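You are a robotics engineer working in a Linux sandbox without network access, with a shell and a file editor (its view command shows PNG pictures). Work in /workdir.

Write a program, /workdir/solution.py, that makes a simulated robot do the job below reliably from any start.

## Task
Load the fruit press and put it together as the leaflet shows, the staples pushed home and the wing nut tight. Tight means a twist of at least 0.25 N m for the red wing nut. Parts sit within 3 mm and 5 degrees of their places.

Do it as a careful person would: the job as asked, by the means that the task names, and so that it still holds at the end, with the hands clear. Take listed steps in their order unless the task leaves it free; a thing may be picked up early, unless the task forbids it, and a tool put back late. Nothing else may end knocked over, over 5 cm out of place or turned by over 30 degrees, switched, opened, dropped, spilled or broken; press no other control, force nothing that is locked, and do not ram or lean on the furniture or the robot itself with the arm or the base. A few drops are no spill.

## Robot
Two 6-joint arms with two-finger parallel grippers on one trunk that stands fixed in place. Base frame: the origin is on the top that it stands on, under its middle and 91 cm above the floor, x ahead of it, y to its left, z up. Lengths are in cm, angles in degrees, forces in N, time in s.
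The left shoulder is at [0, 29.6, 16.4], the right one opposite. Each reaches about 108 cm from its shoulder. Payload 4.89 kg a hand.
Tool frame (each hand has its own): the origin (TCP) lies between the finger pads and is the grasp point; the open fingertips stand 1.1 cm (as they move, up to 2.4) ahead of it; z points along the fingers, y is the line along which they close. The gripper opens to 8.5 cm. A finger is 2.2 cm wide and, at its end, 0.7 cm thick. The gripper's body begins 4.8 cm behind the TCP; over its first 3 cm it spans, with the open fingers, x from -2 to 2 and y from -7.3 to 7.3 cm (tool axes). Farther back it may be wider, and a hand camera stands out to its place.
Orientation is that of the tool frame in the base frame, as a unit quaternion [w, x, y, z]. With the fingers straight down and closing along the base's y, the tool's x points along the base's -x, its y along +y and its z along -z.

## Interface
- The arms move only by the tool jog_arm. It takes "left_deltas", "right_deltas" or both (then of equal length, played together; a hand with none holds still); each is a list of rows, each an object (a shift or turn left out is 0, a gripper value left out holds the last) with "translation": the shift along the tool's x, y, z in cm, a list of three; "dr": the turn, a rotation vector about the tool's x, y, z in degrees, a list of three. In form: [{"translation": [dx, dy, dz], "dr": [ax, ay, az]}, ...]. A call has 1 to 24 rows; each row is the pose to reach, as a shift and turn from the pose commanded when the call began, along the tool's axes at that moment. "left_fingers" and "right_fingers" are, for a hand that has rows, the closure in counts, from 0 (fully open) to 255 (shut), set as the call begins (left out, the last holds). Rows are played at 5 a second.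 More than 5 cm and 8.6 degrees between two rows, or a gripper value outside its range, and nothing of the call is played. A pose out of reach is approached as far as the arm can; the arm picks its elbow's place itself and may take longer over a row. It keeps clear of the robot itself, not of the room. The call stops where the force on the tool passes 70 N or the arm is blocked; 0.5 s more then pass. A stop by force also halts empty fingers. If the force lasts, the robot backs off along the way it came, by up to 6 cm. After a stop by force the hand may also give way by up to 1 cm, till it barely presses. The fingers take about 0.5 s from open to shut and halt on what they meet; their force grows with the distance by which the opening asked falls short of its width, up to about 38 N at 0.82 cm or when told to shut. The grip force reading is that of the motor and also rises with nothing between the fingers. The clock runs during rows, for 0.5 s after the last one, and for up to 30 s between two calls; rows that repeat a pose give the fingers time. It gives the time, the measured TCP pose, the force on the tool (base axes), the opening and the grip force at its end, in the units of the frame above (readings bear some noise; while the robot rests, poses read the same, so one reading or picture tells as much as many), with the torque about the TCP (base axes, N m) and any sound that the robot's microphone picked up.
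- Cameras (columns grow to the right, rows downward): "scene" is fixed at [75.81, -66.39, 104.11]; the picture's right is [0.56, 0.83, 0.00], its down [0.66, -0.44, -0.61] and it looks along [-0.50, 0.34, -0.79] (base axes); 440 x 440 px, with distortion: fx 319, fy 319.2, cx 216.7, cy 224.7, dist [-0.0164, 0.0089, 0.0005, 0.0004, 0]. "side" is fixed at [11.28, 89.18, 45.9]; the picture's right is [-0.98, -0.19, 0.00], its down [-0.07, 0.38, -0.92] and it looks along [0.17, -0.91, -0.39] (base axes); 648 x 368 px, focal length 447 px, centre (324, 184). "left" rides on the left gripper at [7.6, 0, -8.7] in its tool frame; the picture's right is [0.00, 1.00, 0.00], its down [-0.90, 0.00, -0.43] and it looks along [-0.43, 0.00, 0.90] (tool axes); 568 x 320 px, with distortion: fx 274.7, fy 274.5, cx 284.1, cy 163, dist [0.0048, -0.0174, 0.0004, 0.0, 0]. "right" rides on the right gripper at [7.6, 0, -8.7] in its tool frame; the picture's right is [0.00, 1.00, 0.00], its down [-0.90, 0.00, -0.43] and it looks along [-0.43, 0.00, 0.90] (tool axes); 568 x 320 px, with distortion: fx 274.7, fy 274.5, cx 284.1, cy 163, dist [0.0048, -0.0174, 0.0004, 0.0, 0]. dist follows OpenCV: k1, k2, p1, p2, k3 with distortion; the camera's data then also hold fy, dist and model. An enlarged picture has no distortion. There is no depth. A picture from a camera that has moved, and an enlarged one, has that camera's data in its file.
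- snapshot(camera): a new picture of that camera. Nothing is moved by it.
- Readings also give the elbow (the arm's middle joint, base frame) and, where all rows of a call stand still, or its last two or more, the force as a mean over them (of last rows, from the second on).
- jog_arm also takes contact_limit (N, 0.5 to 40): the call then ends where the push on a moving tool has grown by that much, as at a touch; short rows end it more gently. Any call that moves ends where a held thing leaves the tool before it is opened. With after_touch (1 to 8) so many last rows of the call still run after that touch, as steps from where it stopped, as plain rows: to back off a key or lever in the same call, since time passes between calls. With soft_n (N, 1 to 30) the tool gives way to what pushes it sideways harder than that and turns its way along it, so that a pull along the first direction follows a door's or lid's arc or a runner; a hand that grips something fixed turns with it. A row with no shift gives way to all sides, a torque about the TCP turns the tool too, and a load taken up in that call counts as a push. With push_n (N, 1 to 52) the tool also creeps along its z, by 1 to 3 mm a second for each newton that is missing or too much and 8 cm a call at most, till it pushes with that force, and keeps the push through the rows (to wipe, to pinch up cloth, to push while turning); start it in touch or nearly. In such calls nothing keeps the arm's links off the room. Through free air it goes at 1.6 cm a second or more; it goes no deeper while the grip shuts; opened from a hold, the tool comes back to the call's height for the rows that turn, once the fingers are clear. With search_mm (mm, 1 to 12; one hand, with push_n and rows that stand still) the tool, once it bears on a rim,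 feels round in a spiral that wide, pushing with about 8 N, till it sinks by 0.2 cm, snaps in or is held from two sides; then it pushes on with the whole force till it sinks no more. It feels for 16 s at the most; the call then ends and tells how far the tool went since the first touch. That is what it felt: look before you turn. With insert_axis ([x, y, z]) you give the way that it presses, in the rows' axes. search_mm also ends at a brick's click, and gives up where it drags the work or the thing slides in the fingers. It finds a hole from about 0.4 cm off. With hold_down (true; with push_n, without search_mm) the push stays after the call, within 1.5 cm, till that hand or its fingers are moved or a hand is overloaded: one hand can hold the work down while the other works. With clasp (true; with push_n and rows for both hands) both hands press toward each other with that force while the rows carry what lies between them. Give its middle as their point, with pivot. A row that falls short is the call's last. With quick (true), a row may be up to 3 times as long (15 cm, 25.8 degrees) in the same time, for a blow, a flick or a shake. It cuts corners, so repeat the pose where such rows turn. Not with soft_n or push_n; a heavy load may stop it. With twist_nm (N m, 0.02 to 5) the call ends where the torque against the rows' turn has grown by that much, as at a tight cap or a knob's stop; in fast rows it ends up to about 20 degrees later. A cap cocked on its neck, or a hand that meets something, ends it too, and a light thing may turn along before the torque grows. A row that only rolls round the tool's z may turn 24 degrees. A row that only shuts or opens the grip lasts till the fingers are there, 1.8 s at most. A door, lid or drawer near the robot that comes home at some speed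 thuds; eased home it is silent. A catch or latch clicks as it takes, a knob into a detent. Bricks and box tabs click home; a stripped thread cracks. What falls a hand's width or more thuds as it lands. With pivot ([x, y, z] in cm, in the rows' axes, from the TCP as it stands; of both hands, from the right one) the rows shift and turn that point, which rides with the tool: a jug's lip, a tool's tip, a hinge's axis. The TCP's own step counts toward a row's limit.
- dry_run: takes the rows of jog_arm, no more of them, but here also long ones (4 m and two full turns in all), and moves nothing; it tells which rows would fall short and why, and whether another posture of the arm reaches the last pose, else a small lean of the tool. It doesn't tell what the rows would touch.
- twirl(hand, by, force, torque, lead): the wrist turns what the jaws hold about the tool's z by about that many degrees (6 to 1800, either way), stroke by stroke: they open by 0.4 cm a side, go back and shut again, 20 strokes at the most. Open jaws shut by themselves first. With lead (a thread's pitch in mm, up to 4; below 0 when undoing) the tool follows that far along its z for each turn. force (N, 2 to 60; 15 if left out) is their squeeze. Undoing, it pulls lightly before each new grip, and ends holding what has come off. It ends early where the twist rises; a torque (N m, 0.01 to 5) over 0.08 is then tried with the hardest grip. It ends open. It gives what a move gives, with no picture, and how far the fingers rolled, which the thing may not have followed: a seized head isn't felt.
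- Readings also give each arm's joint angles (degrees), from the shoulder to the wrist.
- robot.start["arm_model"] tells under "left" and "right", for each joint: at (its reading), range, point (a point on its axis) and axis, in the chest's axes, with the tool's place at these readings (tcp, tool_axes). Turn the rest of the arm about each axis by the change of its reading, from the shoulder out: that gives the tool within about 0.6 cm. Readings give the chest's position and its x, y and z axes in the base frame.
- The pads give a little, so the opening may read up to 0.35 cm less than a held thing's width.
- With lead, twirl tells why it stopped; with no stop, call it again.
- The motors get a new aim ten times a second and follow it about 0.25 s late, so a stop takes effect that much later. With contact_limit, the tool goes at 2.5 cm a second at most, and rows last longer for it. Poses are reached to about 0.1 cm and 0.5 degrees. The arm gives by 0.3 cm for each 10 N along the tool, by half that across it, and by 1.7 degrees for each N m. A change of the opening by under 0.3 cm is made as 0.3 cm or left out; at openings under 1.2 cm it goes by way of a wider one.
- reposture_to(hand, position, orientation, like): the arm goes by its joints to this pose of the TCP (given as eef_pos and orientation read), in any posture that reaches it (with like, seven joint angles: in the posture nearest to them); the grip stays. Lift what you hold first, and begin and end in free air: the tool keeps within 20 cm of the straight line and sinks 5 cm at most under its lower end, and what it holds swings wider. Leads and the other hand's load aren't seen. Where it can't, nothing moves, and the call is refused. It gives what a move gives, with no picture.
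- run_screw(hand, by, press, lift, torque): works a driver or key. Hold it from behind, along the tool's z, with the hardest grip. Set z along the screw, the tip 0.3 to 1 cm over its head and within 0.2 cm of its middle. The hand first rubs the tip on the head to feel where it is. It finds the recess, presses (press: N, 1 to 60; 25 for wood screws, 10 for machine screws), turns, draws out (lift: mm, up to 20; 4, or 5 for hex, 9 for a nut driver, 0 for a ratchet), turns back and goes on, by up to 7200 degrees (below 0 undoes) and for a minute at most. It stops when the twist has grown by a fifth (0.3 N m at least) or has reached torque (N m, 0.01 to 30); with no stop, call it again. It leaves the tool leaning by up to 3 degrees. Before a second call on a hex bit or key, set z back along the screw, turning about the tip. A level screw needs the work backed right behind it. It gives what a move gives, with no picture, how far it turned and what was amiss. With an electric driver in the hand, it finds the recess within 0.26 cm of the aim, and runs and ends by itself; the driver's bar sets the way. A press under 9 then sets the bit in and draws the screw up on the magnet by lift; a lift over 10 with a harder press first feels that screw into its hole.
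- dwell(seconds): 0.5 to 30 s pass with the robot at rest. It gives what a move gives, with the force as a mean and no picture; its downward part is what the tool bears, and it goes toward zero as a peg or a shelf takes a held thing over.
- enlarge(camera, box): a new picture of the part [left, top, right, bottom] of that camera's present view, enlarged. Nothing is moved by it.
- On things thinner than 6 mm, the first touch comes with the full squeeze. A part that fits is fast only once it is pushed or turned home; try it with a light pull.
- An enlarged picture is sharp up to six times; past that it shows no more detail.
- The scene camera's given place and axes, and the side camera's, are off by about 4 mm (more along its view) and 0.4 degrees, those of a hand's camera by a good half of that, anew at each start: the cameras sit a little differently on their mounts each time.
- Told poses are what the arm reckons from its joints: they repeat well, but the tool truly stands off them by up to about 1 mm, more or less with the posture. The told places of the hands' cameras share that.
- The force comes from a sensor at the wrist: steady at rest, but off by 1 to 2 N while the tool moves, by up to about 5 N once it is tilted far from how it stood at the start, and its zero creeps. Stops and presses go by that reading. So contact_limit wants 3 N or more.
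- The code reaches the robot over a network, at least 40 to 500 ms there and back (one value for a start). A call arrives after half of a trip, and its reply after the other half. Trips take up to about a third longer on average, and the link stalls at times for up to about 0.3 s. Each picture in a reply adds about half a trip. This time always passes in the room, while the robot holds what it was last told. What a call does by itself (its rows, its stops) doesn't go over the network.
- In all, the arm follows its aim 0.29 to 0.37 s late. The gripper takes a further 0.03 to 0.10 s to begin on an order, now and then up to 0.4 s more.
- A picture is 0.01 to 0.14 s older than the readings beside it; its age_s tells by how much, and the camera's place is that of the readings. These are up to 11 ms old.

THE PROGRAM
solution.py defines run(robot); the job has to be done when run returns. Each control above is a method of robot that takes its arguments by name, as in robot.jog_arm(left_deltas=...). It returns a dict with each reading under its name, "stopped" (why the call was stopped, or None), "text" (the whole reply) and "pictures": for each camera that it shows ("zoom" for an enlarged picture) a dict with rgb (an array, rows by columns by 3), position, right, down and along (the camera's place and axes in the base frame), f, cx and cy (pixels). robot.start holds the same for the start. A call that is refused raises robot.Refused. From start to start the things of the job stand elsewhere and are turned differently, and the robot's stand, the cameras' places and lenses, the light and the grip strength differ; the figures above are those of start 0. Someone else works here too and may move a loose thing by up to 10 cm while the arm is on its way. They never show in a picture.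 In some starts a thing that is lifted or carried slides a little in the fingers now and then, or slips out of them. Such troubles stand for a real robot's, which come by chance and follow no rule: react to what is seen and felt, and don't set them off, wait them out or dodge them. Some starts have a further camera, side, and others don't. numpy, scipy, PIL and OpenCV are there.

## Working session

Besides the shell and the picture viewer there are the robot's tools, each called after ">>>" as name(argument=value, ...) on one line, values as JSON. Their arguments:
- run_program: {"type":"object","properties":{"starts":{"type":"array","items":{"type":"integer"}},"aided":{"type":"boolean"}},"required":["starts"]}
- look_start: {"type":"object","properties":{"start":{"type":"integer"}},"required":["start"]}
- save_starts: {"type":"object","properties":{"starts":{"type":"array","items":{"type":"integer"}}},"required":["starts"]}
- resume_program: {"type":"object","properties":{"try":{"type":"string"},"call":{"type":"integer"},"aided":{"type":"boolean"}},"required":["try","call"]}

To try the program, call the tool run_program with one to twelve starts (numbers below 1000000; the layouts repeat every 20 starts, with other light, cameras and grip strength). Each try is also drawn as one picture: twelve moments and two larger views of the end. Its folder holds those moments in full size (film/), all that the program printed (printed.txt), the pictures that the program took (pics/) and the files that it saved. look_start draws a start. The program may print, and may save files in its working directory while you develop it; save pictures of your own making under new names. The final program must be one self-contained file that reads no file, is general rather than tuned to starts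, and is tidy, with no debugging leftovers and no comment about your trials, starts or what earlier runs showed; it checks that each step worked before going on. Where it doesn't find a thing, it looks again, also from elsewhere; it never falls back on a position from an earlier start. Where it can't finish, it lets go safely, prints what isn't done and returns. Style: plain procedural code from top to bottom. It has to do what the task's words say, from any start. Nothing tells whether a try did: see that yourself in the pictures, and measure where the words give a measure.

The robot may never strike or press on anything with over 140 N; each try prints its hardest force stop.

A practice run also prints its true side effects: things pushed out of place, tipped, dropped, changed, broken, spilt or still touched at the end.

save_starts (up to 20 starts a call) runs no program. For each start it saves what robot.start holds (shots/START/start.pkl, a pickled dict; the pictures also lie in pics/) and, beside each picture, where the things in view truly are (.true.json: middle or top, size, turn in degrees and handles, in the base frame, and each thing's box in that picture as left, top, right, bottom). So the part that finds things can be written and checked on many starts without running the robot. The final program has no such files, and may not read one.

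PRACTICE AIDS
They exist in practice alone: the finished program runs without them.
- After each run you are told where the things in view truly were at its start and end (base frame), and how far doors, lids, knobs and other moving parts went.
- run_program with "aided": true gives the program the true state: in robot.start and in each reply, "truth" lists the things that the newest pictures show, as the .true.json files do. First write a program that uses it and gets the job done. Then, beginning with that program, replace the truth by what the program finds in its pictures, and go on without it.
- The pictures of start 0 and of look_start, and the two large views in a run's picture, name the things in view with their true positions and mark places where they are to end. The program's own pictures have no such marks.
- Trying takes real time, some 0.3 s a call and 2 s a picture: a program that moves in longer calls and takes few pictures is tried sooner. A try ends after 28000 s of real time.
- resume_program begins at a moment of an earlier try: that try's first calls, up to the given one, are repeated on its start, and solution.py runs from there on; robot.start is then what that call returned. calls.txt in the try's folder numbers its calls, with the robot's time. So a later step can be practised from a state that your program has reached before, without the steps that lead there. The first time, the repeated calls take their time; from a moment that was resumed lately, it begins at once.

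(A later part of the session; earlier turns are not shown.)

```bash
cd /workdir && cat src/55_looking.py
```

```text
# ---------------------------------------------------------------- looking

# Where the left camera aims for the survey, and the heading from which it looks; mirrored for the right one.
STATIONS = [(22, 26, -90), (46, 26, -90), (40, 14, -30), (16, 14, -30), (46, 20, 90), (22, 20, 90), (34, 40, 110), (34, 32, 150)]

# Changes of pose after which a kind looks much the same, though it isn't.
TWINS = {'half': [flip @ turn(z=21.75 * staves) for flip in (turn(), shift(z=WALL_TOP) @ turn(y=180)) for staves in (0, 1, -1, 2, -2)][1:],
         'block': [turned_about(turn(), (0, 0, 1.2), (0, 90, 0))]}
FIXED = np.full(6, 0.001)
FAIR, GOOD = 0.42, 0.6
FALLEN = set()


def begin(robot):
    noted(robot.start)
    READING.update(lens={}, tried=[], barred=[])
    for hand in SIDE:
        shot = robot.start['pictures'][hand]
        READING['lens'][hand] = {'f': shot['f'], 'centre': np.array([shot['cx'], shot['cy']]), 'size': np.array(shot['rgb'].shape[1::-1])}
        SHOULDER[hand] = np.array(robot.start['arm_model'][hand]['point'][0]) + READING['chest position']


def shape_of(name):
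    return SHAPES[THINGS[name]['kind']]


def middle_of(name):
    return moved(THINGS[name]['pose'], shape_of(name)['middle'])


def points_of(name):
    return moved(THINGS[name]['pose'], shape_of(name)['edges'][:, :3])


def solids_but(name):
    """The solids that may hide a thing."""
    return solids_of([(shape, pose) for shape, pose in obstacles(name) if shape is not COLLAR and shape is not BEYOND])


def aimed(point, distance, yaw, lean):
    """The tool pose whose camera sees the point from a distance, looking towards yaw and leaning from the vertical."""
    tool = turn(z=yaw) @ turn(y=33 - lean) @ DOWN
    sight = (turn(z=yaw) @ turn(y=-lean))[:3, :3] @ (0, 0, -distance)
    return shift(*point - sight - (tool @ CAMERA)[:3, 3]) @ tool


def robot_solids(hand, joints):
    """The solids of the robot that may come before this hand's camera."""
    other, cube = OTHER[hand], solid(arc(1.05, count=8), -0.9, 0.9)
    balls = np.vstack([*arm_balls(hand, joints)[:2], *arm_balls(other, joints_now(other))])
    arms = [np.c_[cube[:, :3], cube[:, 3] * ball[3] - cube[:, :3] @ ball[:3]] for ball in balls]
    return arms + solids_of([(gripper_shape(gap_now(other)), tool_pose(other))])


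def blockers_now(hand):
    return robot_solids(hand, joints_now(hand)) + solids_of([(gripper_shape(gap_now(hand)), tool_pose(hand))])[:-1]


def wide_picture(robot, hand):
    """The whole view of a hand's camera, with a mask of where the robot is out of the way."""
    view = view_of(robot.snapshot(camera=hand)['pictures'][hand], hand, blockers_now(hand))
    camera, size = camera_of(view), view['rgb'].shape[1::-1]
    pixels = np.dstack(np.meshgrid(*[np.arange(4, count, 8) for count in size]))
    rays = np.dstack([(pixels - view['centre']) / view['f'], np.ones(pixels.shape[:2])]).reshape(-1, 3) @ camera[:3, :3].T
    ends = camera[:3, 3] + rays * (camera[2, 3] / np.maximum(-rays[:, 2:], 0.2))
    free = ~hidden(ends, camera[:3, 3], view['blockers'] + POLE['solids']).reshape(pixels.shape[:2])
    view['free'] = cv2.erode(cv2.resize(free.astype(np.float32), size), np.ones((7, 7)))
    return view


def picture(robot, hand, points, margin=1.5):
    """A view from the hand's camera, enlarged to the points with a margin (cm) around them."""
    lens = READING['lens'][hand]
    local = moved(inv(tool_pose(hand) @ CAMERA @ MOUNT[hand]), points)
    depth = np.maximum(local[:, 2:], 3)
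    pixels, spare = local[:, :2] / depth * lens['f'] + lens['centre'], margin * lens['f'] / np.median(depth)
    low, high = np.clip(pixels.min(0) - spare, 0, lens['size']), np.clip(pixels.max(0) + spare, 0, lens['size'])
    size = lens['size'] * np.clip(((high - low) / lens['size']).max(), 1 / 6, 1)
    corner = np.clip((low + high - size) / 2, 0, lens['size'] - size)
    if size[0] > 0.92 * lens['size'][0]:
        return wide_picture(robot, hand)
    box = np.r_[corner, corner + size].round().astype(int).tolist()
    return view_of(robot.enlarge(camera=hand, box=box)['pictures']['zoom'], hand, blockers_now(hand))


def viewpoints(hand, middle, distance, eyes, lean):
    """The tool poses from which a hand's camera sees a point, with their joints and merits, the best first."""
    options = []
    for yaw in range(-180, 180, 20):
        for steeper, farther in ((0, 0), (12, 0), (24, 0), (0, 8), (16, 8)):
            tool = aimed(middle, distance + farther, yaw, lean - steeper)
            joints, eye = joints_for(hand, tool), (tool @ CAMERA)[:3, 3]
            if allowed(joints, 5):
                apart = 1.3 * min([0.9] + [norm(np.cross(unit(eye - middle), unit(other - middle))) for other in eyes])
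                options.append((apart - steeper / 120 - farther / 60 - np.abs(joints - joints_now(hand)).max() / 900, tool, joints))
    return sorted(options, key=lambda option: -option[0])


def take_viewpoint(robot, hand, points, distance, eyes=(), lean=35, hiding=(), keep_from=()):
    """Takes the hand's camera to where it sees the points, from another side than the given eyes; tells whether it could.

    hiding are solids that shouldn't come between; keep_from are joint angles that the other arm is yet to take.
    """
    things, some = kept_clear(), points[::len(points) // 20 + 1]
    options = viewpoints(hand, (points.min(0) + points.max(0)) / 2, distance, eyes, lean)
    for _ in range(3):
        best = None
        for merit, tool, joints in options:
            if best and merit < best[0]:
                break
            if room_at(hand, joints, OPEN, things) > 2 and all(body_room(hand, joints, OPEN, other) > 2 for other in keep_from):
                merit -= 1.5 * hidden(some, (tool @ CAMERA)[:3, 3], list(hiding) + robot_solids(hand, joints)).mean()
                if (not best or merit > best[0]) and route(hand, tool, OPEN):
                    best = merit, tool
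        if not best or arrives(robot, hand, best[1], OPEN):
            return bool(best)
        options = [option for option in options if norm((option[1] - best[1])[:3, 3]) > 12]
    return False


def views_around(robot, hand, name, count, distance):
    views = []
    while len(views) < count and take_viewpoint(robot, hand, points_of(name), distance, [camera_of(view)[:3, 3] for view in views],
                                                hiding=solids_but(name)):
        views.append(picture(robot, hand, points_of(name)))
    return views


def set_pan(pose):
    """Notes where the pan stands, and with it all that is on it."""
    for thing in THINGS.values():
        if 'seat' in thing:
            thing['pose'] = pose @ inv(THINGS['pan']['pose']) @ thing['pose']
    THINGS['pan']['pose'] = pose


def best_fit(name, views, starts, slack=LOOSE, spans=SPANS, axes=np.eye(3), shape=None, doubt=1.02):
    """The fit from the first starting pose, unless one from another is better by the factor of doubt."""
    blockers = solids_but(name)
    fits = [fitted(shape or shape_of(name), pose, views, blockers, slack, spans, axes) for pose in starts]
    return max(fits, key=lambda fit: fit[1] * (doubt if fit is fits[0] else 1))


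def searched_fit(name, views, start):
    """The best fit from around the starting pose; where that is poor, from many others farther off."""
    dice, middle, twins = np.random.default_rng(0), shape_of(name)['middle'], TWINS.get(THINGS[name]['kind'], [])
    pose, score = best_fit(name, views, [start] + [turned_about(start, moved(start, middle), (*xy, 0)) for xy in arc(9, count=4)])
    for spread in (0.3, 0.6, 1.0, 1.5):
        others = [shift(*dice.normal(size=3) * 1.2 * spread) @ turned_about(pose, moved(pose, middle), dice.normal(size=3) * 12 * spread)
                  for pose in ([pose] * 6 if spread < 0.5 else [start, pose] * 10)]
        pose, score = best_fit(name, views, [pose] + others)
        if twins and 'felt' not in THINGS[name]:
            pose, score = best_fit(name, views, [pose] + [pose @ twin for twin in twins])
        if score > GOOD:
            break
    return pose, score


def colour_match(volume, kind, pose):
    i, j, layer = cells_of(volume, upper_edges(SHAPES[kind], pose, 40)[1]).T
    return volume['cues'][layer, colour_cue(kind), i, j].mean() / 255


def stands_free(kind, pose):
    """Whether a thing could lie so: on the table or on another thing, and in none."""
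    others = [(shape_of(name), thing['pose']) for name, thing in THINGS.items() if thing['kind'] != 'holder']
    lowest, gap = moved(pose, SHAPES[kind]['edges'][:, :3])[:, 2].min(), distance_between(SHAPES[kind], pose, others + [(POLE, np.eye(4))])
    apart = all(norm((moved(pose, SHAPES[kind]['middle']) - middle_of(name)) * (1, 1, 2)) > 0.5 * SHAPES[kind]['reach'] + 1
                for name, thing in THINGS.items() if thing['kind'] == kind)
    return apart and lowest > -0.6 and gap > -0.5 and (lowest < 2.7 or gap < 0.6)


def blank_out(volume, name):
    """Takes the cues that a thing accounts for out of the volume."""
    cells, kind, mask = cells_of(volume, points_of(name)), THINGS[name]['kind'], np.zeros(volume['cues'].shape[2:], np.uint8)
    if kind in ('board', 'half'):
        mask[cells[:, 0], cells[:, 1]] = 1
        mask = cv2.dilate(mask, np.ones((3, 3)))
    else:
        cv2.fillConvexPoly(mask, cv2.convexHull(np.int32(cells[:, 1::-1])), 1)
    volume['cues'][:cells[:, 2].max() + 2, :BINS + 1, mask > 0] //= 2 if kind == 'board' else 8


def press_volume(views):
    """The cue volume over the pan, without the edges of what is known there, and the heights at which a thing may lie there."""
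    volume = cue_volume(views, THINGS['pan']['pose'][:3, 3] + (-13, -13, FLOOR), (26, 26, 19))
    parts = [points_of(name) for name, thing in THINGS.items() if 'seat' in thing]
    i, j, layer = cells_of(volume, np.vstack([points_of('pan'), *parts])).T
    volume['cues'][layer, :BINS + 1, i, j] //= 4
    return volume, list(np.arange(FLOOR, max([PAN_RIM] + [points[:, 2].max() for points in parts]) + 0.6, 1.2))


def matches_in(volume, views, kind, groups):
    """For each group of starting poses, the best fit of a kind to the views, with its score."""
    shape, blockers, fits = SHAPES[kind], solids_but(None), []
    for group in groups:
        near = [view for view in views if in_picture(view, projected(view, moved(group[0], shape['middle']))[0], -4 * shape['reach'])]
        for spans in ((0.8, 0.5, 0.35), (0.5, 0.35, 0.3)):
            pose, score = max((fitted(shape, pose, near, blockers, LOOSE if kind in TASK else LEVEL, spans) for pose in group), key=lambda fit: fit[1])
            group = [pose] + [pose @ twin for twin in TWINS.get(kind, []) if score > 0.14]
        overturned = kind in ('moon', 'plate', 'nut') and tilt_of(pose) > 90
        fits.append((score * (0.3 + 0.7 * colour_match(volume, kind, pose)) * (0.85 if overturned else 1), pose))
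    return fits


def locate(volume, views, kind, former, effort):
    """Adds to the known things those of this kind that the views show; former are the poses at which they were last seen.

    With effort, it also looks for those that lie in unusual ways; where one has fallen, also on the press.
    """
    names = [name for name in ([kind] if KINDS[kind][0] == 1 else [kind + ' 1', kind + ' 2']) if name not in THINGS]
    rests = KINDS[kind][4][:4 if effort else 2 if kind == 'half' else 1] if names else []
    count = (10 if kind in ('half', 'block', 'staple') else 5) + 3 * effort
    groups = [group for rest in rests for group in likely_poses(volume, kind, count, rest)]
    fits = matches_in(volume, views, kind, groups + [[pose] for pose in former])
    if rests and kind in FALLEN:
        above, floors = press_volume(views)
        fits += matches_in(above, views, kind, [group for rest in rests for group in likely_poses(above, kind, count, rest, floors)])
    for score, pose in sorted(fits, key=lambda fit: -fit[0]):
        if names and score > 0.12 and stands_free(kind, pose):
            THINGS[names[0]] = {'kind': kind, 'pose': pose, 'score': score}
            if over_press(names[0]) and middle_of(names[0])[2] > FLOOR:
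                THINGS[names[0]]['seat'] = None
            blank_out(volume, names.pop(0))


def leaflet_in(views):
    """The pose of the leaflet, which stands somewhere behind the press."""
    behind, blockers, views = shift(*THINGS['pan']['pose'][:3, 3]), solids_but(None), [{**view, 'slopes': {}} for view in views]
    fits = [fitted(SHAPES['leaflet'], behind @ shift(x, y) @ turn(z=-90), views, blockers, LEVEL, (2.2, 2.2, 2.2, 0.8, 0.7, 0.5, 0.5, 0.4))
            for x in range(20, 42, 3) for y in range(-12, 13, 2)]
    return max(fits, key=lambda fit: fit[1])[0]


def pan_in(views):
    """The pan's pose from wide views: first its rim, then the way that its spout points."""
    shape = SHAPES['pan']
    rough = [fitted(shape, group[0], views, slack=LEVEL) for group in likely_poses(cue_volume(views), 'pan', 3, turn())]
    pose = max(rough, key=lambda fit: fit[1])[0]
    edges = shape['edges']
    spout = {**shape, 'edges': edges[edges[:, 1] < -11]}
    pose = max((pose @ turn(z=yaw) for yaw in range(0, 360, 2)), key=lambda pose: fitted(spout, pose, views, (), FIXED, (0.35,))[1])
    pose, score = fitted(shape, pose, views, solids_but('pan'), LEVEL)
    if score < 0.1:
        raise Trouble('the pan is not to be seen')
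    return pose


def sweep(robot, offset):
    """Wide views of the whole table from both hands, which keep well above whatever may be on it."""
    views = []
    for hand in sorted(SIDE, key=lambda hand: -tool_pose(hand)[2, 3]) if THINGS else []:
        park(robot, hand)
    THINGS['unseen'] = {'kind': 'unseen', 'pose': np.eye(4)}
    try:
        for hand in SIDE:
            park(robot, OTHER[hand])
            for x, y, yaw in STATIONS:
                poses = route(hand, aimed(np.array([x, -SIDE[hand] * y, 0]), 44, -SIDE[hand] * (yaw - offset), 30), OPEN)
                if poses:
                    play(robot, hand, poses + poses[-1:] * 2, OPEN)
                    views.append(wide_picture(robot, hand))
    finally:
        del THINGS['unseen']
    return views


def calibrate(robot, views):
    """Fits the mounts of both cameras, and the pan's pose, to views of the pan from all round."""
    close = []
    for hand in ('right', 'left'):
        park(robot, OTHER[hand])
        close += views_around(robot, hand, 'pan', 5, 32)
    for _ in range(2):
        set_pan(fitted(SHAPES['pan'], THINGS['pan']['pose'], views + close, solids_but('pan'), LEVEL, calibrate=True)[0])


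def take_stock(views, effort=0):
    """Finds in wide views all that isn't on the press; with more effort also what lies in unusual ways."""
    former = [THINGS.pop(name) for name, thing in list(THINGS.items()) if name != 'pan' and 'seat' not in thing]
    THINGS['leaflet'] = {'kind': 'leaflet', 'pose': leaflet_in(views)}
    volume = cue_volume(views)
    blank_out(volume, 'pan')
    blank_out(volume, 'leaflet')
    for kind in list(KINDS)[1:]:
        locate(volume, views, kind, [thing['pose'] for thing in former if thing['kind'] == kind], effort)
    for name, thing in list(THINGS.items()):
        if thing['kind'] == 'staple' and 'seat' not in thing and tilt_of(thing['pose']) < 20:
            THINGS['holder of ' + name] = {'kind': 'holder', 'pose': thing['pose']}


def survey(robot, round_number):
    """Looks over the whole table, each round from a little elsewhere; twice if something is missing."""
    for number in (round_number, round_number + 1):
        views = sweep(robot, (0, 15, -12)[number % 3])
        pose = pan_in(views)
        if 'calibrated' not in READING or norm((pose - THINGS['pan']['pose'])[:2, 3]) > 0.5:
            THINGS.setdefault('pan', {'kind': 'pan', 'pose': pose})
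            set_pan(fitted(SHAPES['pan'], pose, views, slack=LEVEL, calibrate='calibrated' not in READING)[0])
            take_stock(views)
            calibrate(robot, views)
            READING['calibrated'] = True
        take_stock(views, min(number, 5))
        kinds = [thing['kind'] for thing in THINGS.values()]
        if all(kinds.count(kind) == KINDS[kind][0] for kind in TASK):
            return


def examine(robot, name):
    """Measures a thing's pose from close by; gives the views."""
    thing, views = THINGS[name], []
    for hand in sorted(SIDE, key=lambda hand: abs(norm(middle_of(name)[:2] - SHOULDER[hand][:2]) - 36)):
        if len(views) < 2:
            park(robot, OTHER[hand])
            views += views_around(robot, hand, name, 2 - len(views), 28)
    pose, score = searched_fit(name, views, thing['pose'])
    if score < FAIR or moved(pose, shape_of(name)['edges'][:, :3])[:, 2].min() < -0.7:
        if thing.pop('seat', 0) is None:
            FALLEN.add(thing['kind'])
        raise Trouble('the %s is not where it was seen' % name)
    thing['pose'], thing['score'] = pose, score
    return views
```

```bash
cd /workdir && cat src/60_planning.py
```

```text
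# ---------------------------------------------------------------- planning grasps

PARKINGS = (60, 110, 160, 20)
HOVER = SPINDLE_TOP + 2.5
PASSING = 11.0

# In the leaflet's order: each kind's seats in the press frame, and the height above its seat from which it is set down.
TASK = {
    'bag': ([turn(z=yaw) @ shift(z=FLOOR) for yaw in (0, 180)], 1.0),
    'half': ([turn(z=yaw) @ shift(z=FLOOR) for yaw in (0, 180)], 1.2),
    'staple': ([shift(x, 0, FLOOR + LUG_TOP - PIN_LENGTH) for x in (LUG_X, -LUG_X)], 2.9),
    'moon': ([turn(z=yaw) @ shift(z=9.2) for yaw in (0, 180)], 4.6),
    'block': ([shift(x, 0, 12.0) for x in (2.33, -2.33)], 1.2),
    'plate': ([shift(z=14.4)], 5.3),
    'washer': ([shift(z=16.8)], 2.9),
    'nut': ([shift(z=17.2)], 2.5),
}


def pinches(point, closing, pointing, width, tilts, cost=0.0, bite=0.0):
    """Grasps whose fingertips reach as far as the point, tilted about a line along which they close, that bite behind it."""
    grasps, closing, pointing = [], np.array(closing, float), np.array(pointing, float)
    for tilt in sorted({sign * tilt for tilt in tilts for sign in (1, -1)}):
        along = moved(turn(*tilt * closing), pointing)
        tip = point - 1.1 * abs(np.sin(np.radians(tilt))) * pointing + bite * (along - (along @ pointing) * pointing)
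        for across in (closing, -closing):
            grasps.append({'pose': frame(np.c_[np.cross(across, along), across, along], tip - fingertip(width) * along),
                           'width': width, 'cost': cost + abs(tilt) / 150})
    return grasps


def grasps_of(kind):
    """The grasps by which a kind is brought to its seat, and those by which it is picked up where it lies otherwise."""
    x_axis, y_axis, z_axis = np.eye(3)
    grasps = []
    if kind == 'bag':
        for x in (0, 1.9, -1.9, 2.2, -2.2):
            far = np.sqrt(5.72 ** 2 - max(abs(x) - 1.1, 0) ** 2)
            grasps += pinches((x, (far + 1.02) / 2, 1.6), y_axis, -z_axis, far - 1.02, (0, 15, 20, 25, 30, 45), abs(x) / 10)
        for x in (0, 2.0, -2.0):
            grasps += pinches((x, 3.6, 2.6), z_axis, y_axis, 5.2, (0, 35), 0.2) + pinches((x, 2.6, 2.6), z_axis, -y_axis, 5.2, (0, 35), 0.2)
    if kind == 'half':
        for angle in np.linspace(13.9, 166.1, 8):
            outward, cost = moved(turn(z=angle), x_axis), abs(angle - 90) / 120
            grasps += pinches(6.5 * outward + (0, 0, 5.9), outward, -z_axis, 0.8, (0, 20, 25, 30, 35, 45, 55, 65), cost, 1.3)
            grasps += pinches(6.5 * outward + (0, 0, 2.6), outward, z_axis, 0.8, (0, 30, 55), cost + 0.3, 1.3)
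    if kind == 'staple':
        grasps += pinches((0, 0, 3.55), x_axis, -z_axis, 1.0, (0, 15, 25, 35, 45), 0, 0.5)
        grasps += pinches((0, 0, 2.9), y_axis, -z_axis, 3.6, (0, 20, 45), 0.9)
        for side in (1, -1):
            grasps += pinches((0.38 * side, 0, 3.0), y_axis, side * x_axis, 3.6, (0, 30, 45), 1.0)
    if kind == 'moon':
        for x in np.arange(-2, 2.1, 0.5):
            grasps += pinches((x, 3.17, 1.42), y_axis, -z_axis, 1.35, (0, 20, 25, 30, 35, 40), abs(x) / 20)
        grasps += pinches((0, 3.45, 0.25), y_axis, -z_axis, 5.1, (0, 30), 0.3) + pinches((0, 3.45, 0.8), y_axis, z_axis, 5.1, (0, 20), 0.3)
        grasps += pinches((0, 3.17, 1.42), x_axis, -z_axis, 8.04, (0, 20, 35, 45), 0.3)
        for x in (0, 2.3, -2.3):
            grasps += pinches((x, 4.15, 0.6), z_axis, -y_axis, 1.17, (0, 20), 0.3) + pinches((1.5 * x, 2.2, 0.6), z_axis, y_axis, 1.17, (0, 20), 0.3)
        for side in (1, -1):
            grasps += pinches((3.6 * side, 2.8, 0.6), z_axis, -side * x_axis, 1.17, (0, 40, 55), 0.4)
    if kind == 'block':
        for roll, width, height in ((0, 2.2, 2.4), (90, 2.4, 2.2), (180, 2.2, 2.4), (270, 2.4, 2.2)):
            closing, pointing = moved(turn(y=roll), [x_axis, -z_axis])
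            for y in (0, 2.3, -2.3, 2.8, -2.8):
                grasps += pinches((0, y, 1.2) + (height / 2 - 0.35) * pointing, closing, pointing, width, (0, 10, 20, 45), abs(y) / 20)
                grasps += pinches((0, y, 1.2) - 0.25 * pointing, closing, pointing, width, (0, 20, 35), 0.7 + abs(y) / 10)
    for yaw in range(0, 360, 20) if kind in ('plate', 'washer') else []:
        outward, closing = moved(turn(z=yaw), [x_axis, y_axis])
        if kind == 'plate':
            grasps += pinches(2.6 * outward + (0, 0, 0.4), z_axis, -outward, 0.8, (0,), 0.3)
            grasps += pinches(2.8 * outward + (0, 0, 1.3), closing, z_axis, 7.95, (0,), 0.3)
        if kind == 'plate' and yaw < 180:
            grasps += pinches((0, 0, 1.0), closing, -z_axis, 3.4, (0, 20, 35))
        if kind == 'washer' and yaw < 180:
            grasps += pinches((0, 0, -0.3), closing, -z_axis, 3.6, (0, 20, 35)) + pinches((0, 0, 0.1), closing, -z_axis, 3.6, (0,), 0.8)
    for side in (1, -1) if kind == 'nut' else []:
        flats = moved(turn(z=22.5 * side), y_axis)
        grasps += pinches((0, 0, 0.8), flats, -z_axis, 3.33, (0, 25, 40))
        grasps += pinches((3.8 * side, 0, 2.7), y_axis, z_axis, 1.4, (0, 30), 0.3)
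        for pointing in (y_axis, -y_axis):
            grasps += pinches((3.8 * side, 0, 2.1) + 0.6 * pointing, z_axis, pointing, 1.78, (0, 30, 50), 0.3)
    return grasps


def likes_of(kind):
    """The changes of pose that leave a kind looking and fitting the same."""
    middle = SHAPES[kind]['middle']
    yaws = {'staple': 180, 'block': 180, 'plate': 30, 'washer': 30, 'nut': 30}.get(kind, 360)
    flips = (0, 180) if kind in ('bag', 'block', 'washer') else (0,)
    return [turn(z=yaw) @ turned_about(np.eye(4), middle, (0, flip, 0)) for yaw in range(0, 360, yaws) for flip in flips]


def way_in(tool):
    """The poses from which the tool comes in to a grasp: high up, and a little way back along the fingers."""
    back = tool @ shift(z=-6)
    return shift(z=max(0, 13.5 - back[2, 3])) @ back, back


def lifted(pose, kind, height):
    """The pose of a thing when it is raised until its lowest point is at least at that height."""
    return shift(z=max(2.0, height - moved(pose, SHAPES[kind]['edges'][:, :3])[:, 2].min())) @ pose


def way_up(kind, pose, slant):
    """The poses through which a thing is lifted: out from under an arm's collar, a little straight up, then up and so far aside from that arm."""
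    offsets = np.vstack([(moved(pose, SHAPES[kind]['edges'][:, :3]) - point) * (1, 1, 0) for point in SHOULDER.values()])
    away = offsets[norm(offsets, axis=1).argmin()]
    out = max(COLLAR_RADIUS + 0.8 - norm(away), 0)
    free = shift(*out * unit(away) + (0, 0, 0.2 + 0.4 * out)) @ pose
    return [free, shift(z=2) @ free] + line(shift(z=2) @ free, shift(*slant * unit(away)) @ lifted(free, kind, 11), 3.5)


def entry(kind, tool):
    """The poses, from its seat, by which a part comes in when the tool holds it so: tight fits go in tipped, one side first."""
    if kind == 'half':
        tipped = turned_about(np.eye(4), (0, WALL_OUTER, 0), (-5.5, 0, 0))
        return [shift(0, -0.15, 1.2) @ tipped, shift(0, -0.15, 0.1) @ tipped, shift(0, 0.25, 0.1) @ tipped, shift(0, 0.25, 0.15)]
    if kind == 'moon':
        side = -np.sign(tool[0, 2])
        return [shift(x * side, -0.04, z) @ turn(y=12 * side) for x, z in ((-0.35, 5.1), (-0.35, 3.8), (-0.05, 3.2), (0.03, 1.6))] + [shift(z=1.2)]
    return []


def release_gap(grasp):
    return grasp['width'] + 0.6


def openings(name, pose, grasps, things):
    """The grasps that have room among these things, each with its opening and merit."""
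    kind, found = THINGS[name]['kind'], []
    for grasp in grasps:
        tool = pose @ grasp['pose']
        for spare in (1.8, 1.0) if hand_room(tool, grasp['width'], things) > 0.05 else []:
            room = min(hand_room(tool, grasp['width'] + spare, things + [(SHAPES[kind], pose)]) + 0.05,
                       hand_room(tool @ shift(z=-2), grasp['width'] + spare, things) - 0.05)
            if room > 0.15:
                merit = min(room, 0.5) + spare / 4 - grasp['cost'] - 0.3 * READING['tried'].count((kind, grasp['number']))
                found.append({**grasp, 'opening': min(grasp['width'] + spare, OPEN), 'merit': merit})
                break
    return sorted(found, key=lambda grasp: -grasp['merit'])


def takeable(name, pose):
    from_above = [grasp for grasp in GRASPS[THINGS[name]['kind']] if (pose @ grasp['pose'])[2, 2] < -0.35]
    return openings(name, pose, from_above, obstacles(name))


def placings(name, grasps, goals):
    """The pairs of grasp and goal that leave the gripper room to let go, with their merits, the best first."""
    things, options = obstacles(name), []
    for goal in goals:
        steepest = -0.99 if THINGS[name]['kind'] == 'nut' and goal[2, 3] > FLOOR else -0.35
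        for grasp in grasps:
            tool = goal @ grasp['pose']
            room = hand_room(tool, release_gap(grasp), things) if tool[2, 2] < steepest else -1
            if room > 0.05:
                options.append((grasp['merit'] + 1.5 * min(room, 0.5) + 0.5 * min(room, 1.1), grasp, goal))
    return sorted(options, key=lambda option: -option[0])


def reach_room(hand, tools, gap, things, parkings=PARKINGS, load=None):
    """The parking of the other arm that leaves this one room at all these tool poses, and that room."""
    ways, best = [joints_for(hand, tool) for tool in tools], (None, -9.0)
    for parking in parkings if all(map(allowed, ways)) else []:
        room = min(arm_room(hand, joints, gap, things, parked_joints(parking), load) for joints in ways)
        if room > best[1] + 0.3:
            best = parking, room
        if room > 1.5:
            break
    return best


def plan_taking(name, pose, hand, grasp):
    """How this hand takes a thing by a grasp and lifts it, and how much room the arm has for that."""
    kind, tool, things = THINGS[name]['kind'], pose @ grasp['pose'], obstacles(name)
    load, best = (SHAPES[kind], inv(grasp['pose'])), (0, -9.0)
    parking, room = reach_room(hand, [tool, *way_in(tool)], grasp['opening'], things)
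    for slant in (0, 4, 8) if room > 0.4 and (hand, grasp['number']) not in READING['barred'] else ():
        tools = [step @ grasp['pose'] for step in way_up(kind, pose, slant)[2:]]
        if not slant or min(hand_room(tool, grasp['width'], things, load) for tool in tools) > 0.6:
            lift = reach_room(hand, tools, grasp['width'], things, (parking,), load)[1]
            best = (slant, lift) if lift > best[1] + 0.2 else best
        if best[1] > 1.8 or pose[2, 3] > FLOOR:
            break
    return {'hand': hand, 'grasp': grasp, 'parking': parking, 'slant': best[0], 'room': min(room, best[1])}


def room_to_place(name, goal, hand, grasp, parkings=PARKINGS):
    kind, tool = THINGS[name]['kind'], goal @ grasp['pose']
    tools = [tool, way_in(tool)[0], lifted(goal, kind, HOVER if goal[2, 3] >= FLOOR - 0.1 else 11) @ grasp['pose']]
    tools += [goal @ step @ grasp['pose'] for step in entry(kind, grasp['pose'])[-2:-1]]
    return reach_room(hand, tools, release_gap(grasp), obstacles(name), parkings)


def plan_move(name, pose, grasps, goals):
    """The best way to bring a thing from its pose to one of the goals by one of the grasps, or None."""
    takings, best = {}, None
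    for merit, grasp, goal in placings(name, grasps, goals):
        if best and merit < best['merit'] + 0.02:
            break
        for hand in SIDE:
            if (hand, grasp['number']) not in takings:
                takings[hand, grasp['number']] = plan_taking(name, pose, hand, grasp)
            move = takings[hand, grasp['number']]
            room = move['room'] > 0.4 and min(move['room'], room_to_place(name, goal, hand, grasp, (move['parking'],))[1])
            crossings = int(SIDE[hand] * (pose @ grasp['pose'])[1, 3] > 10) + int(SIDE[hand] * (goal @ grasp['pose'])[1, 2] < -0.2)
            total = merit - 0.4 * max(2 - room, 0) - 0.1 * crossings
            if room > 0.4 and (not best or total > best['merit']):
                best = {**move, 'goal': goal, 'merit': total}
    return best


def meeting_pose(name, hand, giving, taking, waiting):
    """A pose in mid-air at which this hand can hold a thing by one grasp while the other hand comes to take it by another, or None."""
    dice, things, taker, best = np.random.default_rng(0), kept_clear(name), OTHER[hand], (None, 1.0)
    for axes in Rotation.random(1500, dice).as_matrix():
        pose = frame(axes, dice.uniform((28, -30, 22), (52, 30, 42))) @ shift(*-shape_of(name)['middle'])
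        tools = [pose @ grasp['pose'] @ shift(z=-back) for back in (0, PASSING) for grasp in (giving, taking)]
        if max(tools[0][2, 2], tools[1][2, 2]) > 0.25 or not allowed(joints_for(hand, tools[0]), 12):
            continue
        ways = [joints_for(which, tool) for which, tool in zip((hand, taker) * 2, tools)]
        if all(allowed(joints, 12) for joints in ways):
            room = min(arm_room(taker, ways[3], taking['opening'], things, ways[0], other_gap=giving['width']),
                       arm_room(hand, ways[2], release_gap(giving), things, ways[1], other_gap=taking['width']),
                       arm_room(hand, ways[0], giving['width'], things, parked_joints(waiting)),
                       hand_room(tools[0], OPEN, things, (shape_of(name), inv(giving['pose']))), hand_room(tools[3], OPEN, things))
            meet = min(body_room(taker, ways[1], taking['opening'], ways[0], giving['width']),
                       body_room(hand, ways[0], release_gap(giving), ways[1], taking['width']))
            merit = room + 0.1 * min(norm(pose[:2, 3] - THINGS['pan']['pose'][:2, 3]), 20) - pose[2, 3] / 50
            if meet > 0.3 and room > 1.5 and merit > best[1]:
                best = pose, merit
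    return best[0]


def plan_passing(name, hand, giving, goals, waiting):
    """How the other hand, parked at waiting, can take a thing from this one in mid-air so that it reaches one of the goals; or None."""
    afloat, misses = shift(z=100), set()
    giver = [(gripper_shape(giving['width']), afloat @ giving['pose'])]
    grasps = [grasp for grasp in GRASPS[THINGS[name]['kind']] if any((goal @ grasp['pose'])[2, 2] < -0.35 for goal in goals)]
    for _, grasp, goal in placings(name, openings(name, afloat, grasps, giver), goals):
        pairs = [(giving['pose'] @ shift(z=-max(back, 0)), grasp['pose'] @ shift(z=min(back, 0))) for back in (0, 2, -2, 5, -5)]
        if grasp['number'] in misses or any(distance_between(gripper_shape(release_gap(giving)), first, [(gripper_shape(grasp['opening']), second)]) < 0.5
                                            for first, second in pairs):
            continue
        parking, room = room_to_place(name, goal, OTHER[hand], grasp)
        meeting = meeting_pose(name, hand, giving, grasp, waiting) if room > 0.4 else None
        if meeting is not None:
            return {'hand': OTHER[hand], 'grasp': grasp, 'goal': goal, 'parking': parking, 'meeting': meeting}
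        misses |= {grasp['number']} if room > 0.4 else set()
        if len(misses) > 5:
            break
    return None


def plan_handover(name, grasps, goals):
    """A move that only picks a thing up, by a grasp from which the other hand can take it on to one of the goals; or None."""
    for grasp in grasps:
        for hand in SIDE:
            move = plan_taking(name, THINGS[name]['pose'], hand, grasp)
            if move['room'] > 0.4 and plan_passing(name, hand, grasp, goals, move['parking']):
                return {**move, 'goal': None}
    return None


def free_spots(name):
    """Places on the table and the boards where there is room for a thing, the roomiest first."""
    boards = [thing['pose'] for thing in THINGS.values() if thing['kind'] == 'board']
    others = np.vstack([points_of(other) for other, thing in THINGS.items() if other != name and thing['kind'] != 'board'])
    radius, spots = {'half': 7.5, 'bag': 6.0, 'moon': 6.0}.get(THINGS[name]['kind'], 4.5), []
    for x in np.arange(18, 54, 2.0):
        for y in np.arange(-44, 45, 2.0):
            inset = max([-depth_outside(SHAPES['board']['solids'][0][:-2], moved(inv(board), (x, y, 0))) for board in boards] + [-99])
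            room = min(norm(others[:, :2] - (x, y), axis=1).min(), norm(THINGS['pan']['pose'][:2, 3] - (x, y)) - PAN_RADIUS,
                       *[norm(SHOULDER[hand][:2] - (x, y)) - 18 for hand in SIDE])
            if abs(inset) > radius and room > radius + 1:
                spots.append((min(room, radius + 6) - 0.02 * norm(middle_of(name)[:2] - (x, y)), (x, y, BOARD_TOP * (inset > 0))))
    chosen = []
    for _, spot in sorted(spots, reverse=True):
        if all(norm(np.subtract(spot, other)) > 7 for other in chosen):
            chosen.append(spot)
    return chosen[:5]


def standing(name, rests=()):
    """For each free spot and each way in which a thing may be left lying there, its poses."""
    shape, kind = shape_of(name), THINGS[name]['kind']
    usual = [turn(y=90), turn(y=-90)] if kind == 'staple' else [turn(), turn(y=180)] if kind in ('bag', 'block') else [turn()]
    for spot in free_spots(name):
        for rest in rests or usual:
            pose = rest @ shift(*-shape['middle'])
            pose = shift(z=-moved(pose, shape['edges'][:, :3])[:, 2].min()) @ pose
            poses = [shift(*spot) @ turn(z=yaw) @ pose for yaw in range(0, 360, 30)]
            yield [pose for pose in poses if distance_between(shape, shift(z=0.6) @ pose, obstacles(name)) > 0.5]


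def plan_detour(name, grasps, goals):
    """A move that leaves a thing where it can be taken anew in a way that reaches one of the goals, or None."""
    for poses in standing(name) if THINGS[name]['kind'] not in ('staple', 'washer') else []:
        for _ in range(3):
            move = plan_move(name, THINGS[name]['pose'], grasps, poses)
            if move is None:
                break
            if plan_move(name, move['goal'], takeable(name, move['goal']), goals):
                return move
            poses = [pose for pose in poses if pose is not move['goal']]
    return None


GRASPS = {kind: [{**grasp, 'number': number} for number, grasp in enumerate(grasps_of(kind))] for kind in TASK}
```

```bash
cd /workdir && cat src/70_handling.py
```

```text
# ---------------------------------------------------------------- taking and setting down

IN_HAND = np.array([0.3, 0.05, 0.3, 0.7, 2, 0.7])
SLID = np.array([1, 0.3, 1, 5, 12, 6])
NUDGED = np.array([1, 1, 0.001, 0.01, 0.01, 0.1])
ANCHOR = np.array([0.2, 0.2, 0.1, 0.001, 0.001, 0.001])

# How far a seated part may seem off: sideways, in height, in its turn and in its lean. The spindle centres the last three.
LIMITS = {'bag': (0.22, 0.3, 3, 3.5), 'half': (0.24, 0.24, 3, 2), 'staple': (0.28, 0.3, 4.3, 6), 'moon': (0.24, 0.3, 3.5, 3),
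          'block': (0.22, 0.3, 3, 6), 'plate': (0.5, 0.3, 90, 4), 'washer': (0.5, 0.35, 90, 7), 'nut': (0.5, 0.35, 90, 6)}
# What the task allows; it has to do where a kind has given trouble more than once.
TOLERANCE = (0.3, 0.3, 5, 5)
TROUBLES = []


def holds(hand):
    return hand in HELD and gap_now(hand) > max(0.2, HELD[hand]['grasp']['width'] - 0.8)


def held_name(hand):
    if not holds(hand):
        raise Trouble('the %s has slipped out' % HELD[hand]['name'])
    return HELD[hand]['name']


def tool_for(hand, pose):
    return pose @ inv(HELD[hand]['pose'])


def slid_fit(hand, views):
    """The best fit of a held thing that may have slid or swung far in the fingers, which only takes it downward."""
    name, axes, pads = HELD[hand]['name'], tool_pose(hand)[:3, :3], moved(tool_pose(hand), (0, 0, 1))
    pose, blockers, middle = THINGS[name]['pose'], solids_but(name), shape_of(name)['middle']
    turns = [(0, angle, 0) for angle in range(-90, 91, 10)] + [(x, 0, z) for x, z in arc(10, count=4)]
    starts = [shift(z=-sunk) @ turned_about(pose, pads, axes @ vector) for vector in turns for sunk in (0, 0.8)]
    starts += [shift(*axes @ (x, 0, z)) @ pose for x, z in arc(1.2, count=6)]
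    fits = [fitted(shape_of(name), start, views, blockers, SLID, SPANS, axes) for start in starts
            if moved(start, middle)[2] < middle_of(name)[2] + 0.4]
    fits = [fit for fit in fits if moved(fit[0], middle)[2] < middle_of(name)[2] + 0.6]
    return best_fit(name, views, [max(fits, key=lambda fit: fit[1])[0] if fits else pose], SLID, SPANS[2:], axes)


def measure_held(hand, views):
    """Finds how the thing sits in the fingers. One view alone has to speak clearly for a slide."""
    name, tool = held_name(hand), tool_pose(hand)
    pose, pads, doubt = THINGS[name]['pose'], moved(tool, (0, 0, 1)), 1.02 if len(views) > 1 else 1.12
    starts = [pose, tool @ inv(HELD[hand]['grasp']['pose'])] + [turned_about(pose, pads, angle * tool[:3, 1]) for angle in (-8, 8, -18, 18)]
    slack = IN_HAND
    if THINGS[name]['kind'] == 'half':
        starts, slack = starts + [pose @ turn(z=yaw) for yaw in (-4, 4, -8, 8)], IN_HAND * (1.5, 3, 1.5, 3, 1.5, 4)
    pose, score = best_fit(name, views, starts, slack, SPANS, tool[:3, :3], doubt=doubt)
    starts = [pose] + [shift(*tool[:3, :3] @ (x, 0, z)) @ pose for x, z in arc(0.5, count=6)]
    pose, score = best_fit(name, views, starts, slack, SPANS[2:], tool[:3, :3], doubt=doubt)
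    if score < GOOD + 0.08:
        slid, better = slid_fit(hand, views)
        if better > max((doubt + 0.06) * score, FAIR):
            pose, score = slid, better
    if score < 0.8 * FAIR:
        raise Trouble('the %s is not to be seen in the fingers' % name)
    THINGS[name]['pose'], HELD[hand]['pose'] = pose, inv(tool) @ pose


def look_at_held(robot, hand):
    measure_held(hand, [picture(robot, hand, points_of(held_name(hand)), 2.5)])


def glance_at_held(robot, hand):
    """Like look_at_held, where the step has to go on even if the thing doesn't show well."""
    try:
        look_at_held(robot, hand)
    except Trouble as trouble:
        print(trouble)


def ease(robot, hand, goal, what, limit=8):
    """Moves straight and slowly to a pose that should be reached without a touch."""
    if glide(robot, hand, goal, 1.0, contact_limit=limit):
        raise Trouble('the %s hand was stopped %s' % (hand, what))


def touch_down(robot, hand, goal, past=0.0, limit=5):
    """Lowers the tool to the goal, or that much past it, unless it bears on something; gives how far above the goal it ends."""
    near = shift(z=0.7) @ goal
    if tool_pose(hand)[2, 3] < near[2, 3] + 0.3 or not glide(robot, hand, near, 0.4, contact_limit=limit):
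        glide(robot, hand, shift(z=-past) @ goal, 0.11, contact_limit=limit)
    return tool_pose(hand)[2, 3] - goal[2, 3]


def close_on(robot, hand, name, grasp, origin):
    """Shuts the fingers on a thing; opens them again unless they meet it as they should."""
    thing = THINGS[name]
    miss = abs(set_fingers(robot, hand, 0) - grasp['width'])
    if miss > (0.11 if thing['kind'] == 'block' else 0.6):
        set_fingers(robot, hand, grasp['opening'])
        if miss < 0.3:
            thing.update(pose=thing['pose'] @ TWINS['block'][0], felt=True)
            raise Setback('the %s lies on another side than it seemed' % name)
        raise Trouble('the fingers did not close on the %s as they should' % name)
    HELD[hand] = {'name': name, 'grasp': grasp, 'pose': inv(tool_pose(hand)) @ thing['pose'], 'origin': origin}


def approach(robot, name, move):
    """Brings the hand above a thing; tells whether the arm can go on from there to take and lift it."""
    hand, grasp, thing = move['hand'], move['grasp'], THINGS[name]
    tool = thing['pose'] @ grasp['pose']
    park(robot, OTHER[hand], move['parking'])
    lift = [pose @ grasp['pose'] for pose in way_up(thing['kind'], thing['pose'], move['slant'])]
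    return (arrives(robot, hand, way_in(tool)[0], grasp['opening'])
            and in_reach(robot, hand, [way_in(tool)[1], tool @ shift(z=-2), tool @ shift(z=0.3), *lift]))


def grip(robot, name, move, views):
    """Takes hold of a thing from above it, and sees how the fingers have it."""
    hand, grasp, thing = move['hand'], move['grasp'], THINGS[name]
    READING['tried'].append((thing['kind'], grasp['number']))
    view = picture(robot, hand, points_of(name))
    if best_fit(name, [view], [thing['pose']], 0.1 * LOOSE, SPANS[2:])[1] < 0.5 * thing['score']:
        READING['tried'].pop()
        raise Trouble('the %s has been moved' % name)
    thing['pose'] = best_fit(name, views + [view], [thing['pose']], spans=SPANS[3:])[0]
    tool = thing['pose'] @ grasp['pose']
    ease(robot, hand, way_in(tool)[1], 'above the ' + name)
    ease(robot, hand, tool, 'on its way to the ' + name)
    close_on(robot, hand, name, grasp, thing['pose'])
    try:
        look_at_held(robot, hand)
    except Trouble:
        del HELD[hand]
        set_fingers(robot, hand, grasp['opening'])
        raise


def hand_over(robot, hand, goals, waiting):
    """Passes the held thing to the other hand in mid-air; gives the move by which that hand brings it to one of the goals."""
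    name, taker, held = held_name(hand), OTHER[hand], HELD[hand]
    move = plan_passing(name, hand, {**held['grasp'], 'pose': inv(held['pose'])}, goals, waiting)
    if not move:
        raise Setback('the other hand cannot take the %s over' % name)
    grasp, thing = move['grasp'], THINGS[name]
    travel(robot, hand, tool_for(hand, move['meeting']))
    look_at_held(robot, hand)
    travel(robot, taker, thing['pose'] @ grasp['pose'] @ shift(z=-PASSING), grasp['opening'])
    views = [picture(robot, which, points_of(held_name(hand))) for which in (hand, taker)]
    measure_held(hand, views)
    thing['pose'] = pose = best_fit(name, views[1:], [thing['pose']], 0.04 * LOOSE, SPANS[2:])[0]
    leaving = taker
    try:
        ease(robot, taker, pose @ grasp['pose'], 'on its way to the ' + name)
        close_on(robot, taker, name, grasp, held['origin'])
        HELD[taker]['pose'], leaving = inv(tool_pose(taker)) @ pose, hand
        del HELD[hand]
        set_fingers(robot, hand, release_gap(held['grasp']) + 0.3)
    finally:
        glide(robot, leaving, tool_pose(leaving) @ shift(z=-PASSING), 1.5)
    look_at_held(robot, taker)
    park(robot, hand, move['parking'])
    return move


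def raise_held(robot, hand, slant=0):
    """Lifts the held thing clear of all around it."""
    name = held_name(hand)
    kind, pose, height = THINGS[name]['kind'], THINGS[name]['pose'], HOVER if over_press(name) else 11
    THINGS[name].pop('seat', None)
    if points_of(name)[:, 2].min() < height - 0.5:
        way = way_up(kind, pose, slant)
        for step, limit in ((way[0], 25), (way[1], 25), (lifted(pose, kind, HOVER) if height == HOVER else way[-1], 15)):
            ease(robot, hand, tool_for(hand, step), 'lifting the ' + name, limit)


def let_go(robot, hand):
    """Opens the fingers a little and draws them back."""
    gap = release_gap(HELD[hand]['grasp'])
    held_name(hand)
    del HELD[hand]
    set_fingers(robot, hand, gap)
    withdraw(robot, hand)


def withdraw(robot, hand):
    high, back = way_in(tool_pose(hand))
    play(robot, hand, line(tool_pose(hand), back, 1.0) + line(back, high, 2.0) + [high])


def set_down(robot, hand, goal):
    """Leaves the held thing on the table or a board."""
    name = held_name(hand)
    travel(robot, hand, tool_for(hand, lifted(goal, THINGS[name]['kind'], 11)))
    glance_at_held(robot, hand)
    held_name(hand)
    touch_down(robot, hand, tool_for(hand, goal), 0.3)
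    let_go(robot, hand)


# ---------------------------------------------------------------- seating parts on the press

def on_press(name):
    return inv(THINGS['pan']['pose']) @ THINGS[name]['pose']


def over_press(name):
    return norm(points_of(name)[:, :2] - THINGS['pan']['pose'][:2, 3], axis=1).min() < PAN_RADIUS - 0.5


def seated(kind):
    return [name for name, thing in THINGS.items() if thing['kind'] == kind and thing.get('seat') is not None]


def misfit(name, seat):
    """How far a part is from a seat: sideways, in height, in its turn and in its lean."""
    kind, pose, middle = THINGS[name]['kind'], on_press(name), shape_of(name)['middle']
    vector = min((rotation_vector(pose @ inv(seat @ like)) for like in likes_of(kind)), key=norm)
    way = moved(pose, middle) - moved(seat, middle)
    return np.array([norm(way[:2]), abs(way[2]), abs(vector[2]), norm(vector[:2])])


def sits_well(name, seat, share=1.0):
    """Whether a part is as near to a seat as it should be; with a share, that much nearer sideways and in its turn."""
    kind = THINGS[name]['kind']
    limits = np.maximum(LIMITS[kind], TOLERANCE if TROUBLES.count(kind) > 1 else 0)
    return (misfit(name, seat) < limits * (share, 1, share, 1)).all()


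def aim_for(kind, place):
    """Where exactly to bring a part: staples and half-moon boards go by how the basket stands."""
    halves = [on_press(name) for name in seated('half')]
    if kind == 'staple':
        lugs = np.vstack([moved(half, [(-LUG_X, LUG_Y, LUG_TOP), (LUG_X, LUG_Y, LUG_TOP)]) for half in halves])
        first, second = lugs[lugs[:, 0] * place[0, 3] > 0]
        yaw = wrapped(np.degrees(np.arctan2(*(second - first)[1::-1])) - 90, 180)
        return shift(*(first + second)[:2] / 2, place[2, 3]) @ turn(z=0.6 * yaw) @ frame(place[:3, :3])
    if kind == 'moon':
        half = max(halves, key=lambda half: half[1, 1] * place[1, 1])
        return shift(half[0, 3], 0.5 * half[1, 3]) @ place
    return place


def watch(robot, hand, name, places):
    """Brings the other hand's camera to where it sees a part at these places in the press frame; gives the hands that watch."""
    poses = [THINGS['pan']['pose'] @ place for place in places]
    tools = [tool_for(hand, pose) for pose in poses]
    ways = [joints_for(hand, tool) for tool in tools + [way_in(tools[-1])[0]]]
    if any(joints is None for joints in ways):
        raise Trouble('the %s arm cannot bring the %s to its seat as it holds it' % (hand, name))
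    hiding = solids_but(name) + solids_of([(gripper_shape(gap_now(hand)), tools[1])])
    points = np.vstack([moved(pose, shape_of(name)['edges'][:, :3]) for pose in poses[:2]])
    came = take_viewpoint(robot, OTHER[hand], points, 34, [(tools[1] @ CAMERA)[:3, 3]], 58, hiding, ways)
    return [hand, OTHER[hand]] if came else [hand]


def anchors_in(views):
    """Measures the press anew, as the first view shows it; gives for each camera the shift that makes it see the press just there."""
    press = joined(SHAPES['pan'], *[placed(on_press(name), SHAPES['half']) for name in seated('half')])
    pose, score = best_fit('pan', views, [THINGS['pan']['pose']], NUDGED, shape=press)
    if score < 0.6 * FAIR:
        raise Trouble('the pan is not where it was seen')
    starts = [pose] + [shift(*xy) @ pose for xy in arc(0.2, count=4)]
    fits = [best_fit('pan', [view], starts, ANCHOR, SPANS[2:], shape=press)[0] for view in views]
    set_pan(shift(*(fits[0] - pose)[:2, 3]) @ pose)
    return {view['hand']: THINGS['pan']['pose'] @ inv(fit) for view, fit in zip(views, fits)}


def sight_pan(robot, hands):
    """Looks at the press with these hands' cameras, and gives their anchors. The basket may shift until it is locked."""
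    views = [picture(robot, hand, points_of('pan'), 0.7) for hand in hands]
    anchors = anchors_in(views)
    views = [{**view, 'told': anchors[view['hand']] @ view['told']} for view in views]
    for name in seated('half') if not seated('moon') else []:
        THINGS[name]['pose'] = best_fit(name, views, [THINGS[name]['pose']], 0.1 * LOOSE, SPANS[3:])[0]
    return anchors


def anchored_views(robot, anchors, name):
    views = [picture(robot, hand, points_of(name)) for hand in anchors]
    return [{**view, 'told': anchors[view['hand']] @ view['told']} for view in views]


def bring_to_seat(robot, hand, place):
    """Carries the held part over its seat and lowers it there; gives the hands whose cameras watch."""
    name = held_name(hand)
    kind = THINGS[name]['kind']
    outward = unit(moved(place, shape_of(name)['middle']) * (1, 1, 0)) * (kind in ('bag', 'half', 'moon', 'block'))
    aside = shift(*0.5 * outward + (0, 0, TASK[kind][1])) @ place
    high = lifted(aside, kind, HOVER)

    def tool_at(pose):
        return tool_for(hand, THINGS['pan']['pose'] @ pose)

    def measure():
        measure_held(hand, anchored_views(robot, anchors, held_name(hand)))

    travel(robot, hand, tool_at(high))
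    hands = watch(robot, hand, held_name(hand), [high, aside, place])
    anchors = sight_pan(robot, hands)
    measure()
    if hand_room(tool_at(place), gap_now(hand) + 0.4, obstacles(name)) < -0.05:
        raise Setback('the %s has turned too far in the fingers' % name)
    glide(robot, hand, tool_at(high))
    ease(robot, hand, tool_at(aside), 'lowering the ' + name)
    anchors = sight_pan(robot, hands)
    measure()
    for offset in [(0, 0), (0, 0), *arc(0.15, count=4)]:
        aim = aim_for(kind, place)
        way = [shift(*offset) @ aim @ step for step in entry(kind, inv(HELD[hand]['pose']))] or [shift(*offset, TASK[kind][1]) @ aim]
        ease(robot, hand, tool_at(way[0]), 'over the seat of the ' + name)
        rows = [pose for a, b in zip(way, way[1:]) for pose in line(tool_at(a), tool_at(b), 0.25, 2)]
        if not play(robot, hand, rows, contact_limit=6):
            left = touch_down(robot, hand, tool_at(aim if rows or kind in ('bag', 'block') else shift(*offset) @ aim))
            if kind == 'nut' and left < 1.6:
                return hands
            if kind == 'staple' and push_staple(robot, hand, tool_at(aim)):
                slide(robot, hand, tool_at(frame(place[:3, :3], on_press(name)[:3, 3])))
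                return hands
            measure()
            if kind not in ('nut', 'staple') and sits_well(name, aim, 0.7):
                if kind == 'half':
                    slide(robot, hand, tool_at(aim))
                return hands
        glide(robot, hand, shift(z=max(tool_at(way[0])[2, 3] - tool_pose(hand)[2, 3], 0.3)) @ tool_pose(hand), 0.7)
        measure()
    raise Trouble('the %s does not go down to its seat' % name)


def slide(robot, hand, goal):
    """Sets the held part right on its seat, without lifting it."""
    goal = shift(z=tool_pose(hand)[2, 3] - goal[2, 3]) @ goal
    play(robot, hand, line(tool_pose(hand), goal, 0.1, 1.5) + [goal], contact_limit=6)


def push_staple(robot, hand, goal):
    """Pushes the held staple into the lugs, feeling for their holes if it bears on them; tells whether it went home."""
    if tool_pose(hand)[2, 3] > goal[2, 3] + PIN_LENGTH - 0.3:
        play(robot, hand, [tool_pose(hand)] * 3, push_n=10, search_mm=3, insert_axis=(-tool_pose(hand)[2, :3]).tolist())
        held_name(hand)
    if tool_pose(hand)[2, 3] < goal[2, 3] + PIN_LENGTH - 0.3:
        glide(robot, hand, shift(z=goal[2, 3] - 0.7 - tool_pose(hand)[2, 3]) @ tool_pose(hand), 0.12, contact_limit=12)
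    return tool_pose(hand)[2, 3] < goal[2, 3] + 0.25


def check_seat(robot, anchors, name):
    """Measures a part that lies on the press, and notes it as seated if it sits well."""
    thing, seats = THINGS[name], TASK[THINGS[name]['kind']][0]
    thing['seat'] = None
    pose, score = searched_fit(name, anchored_views(robot, anchors, name), thing['pose'])
    if score < FAIR:
        raise Setback('the %s is not to be seen on its seat' % name)
    thing.update(pose=pose, score=score)
    seat = min(range(len(seats)), key=lambda seat: misfit(name, seats[seat])[0])
    if not sits_well(name, seats[seat]):
        raise Setback('the %s does not sit well' % name)
    thing['seat'] = seat


def check_afresh(robot, name):
    """Like check_seat, from viewpoints that are chosen for it."""
    hands = []
    for hand in SIDE:
        eyes = [(tool_pose(other) @ CAMERA)[:3, 3] for other in hands]
        hands += [hand] * take_viewpoint(robot, hand, points_of(name), 32, eyes, 45, solids_but(name))
    check_seat(robot, sight_pan(robot, hands), name)
```

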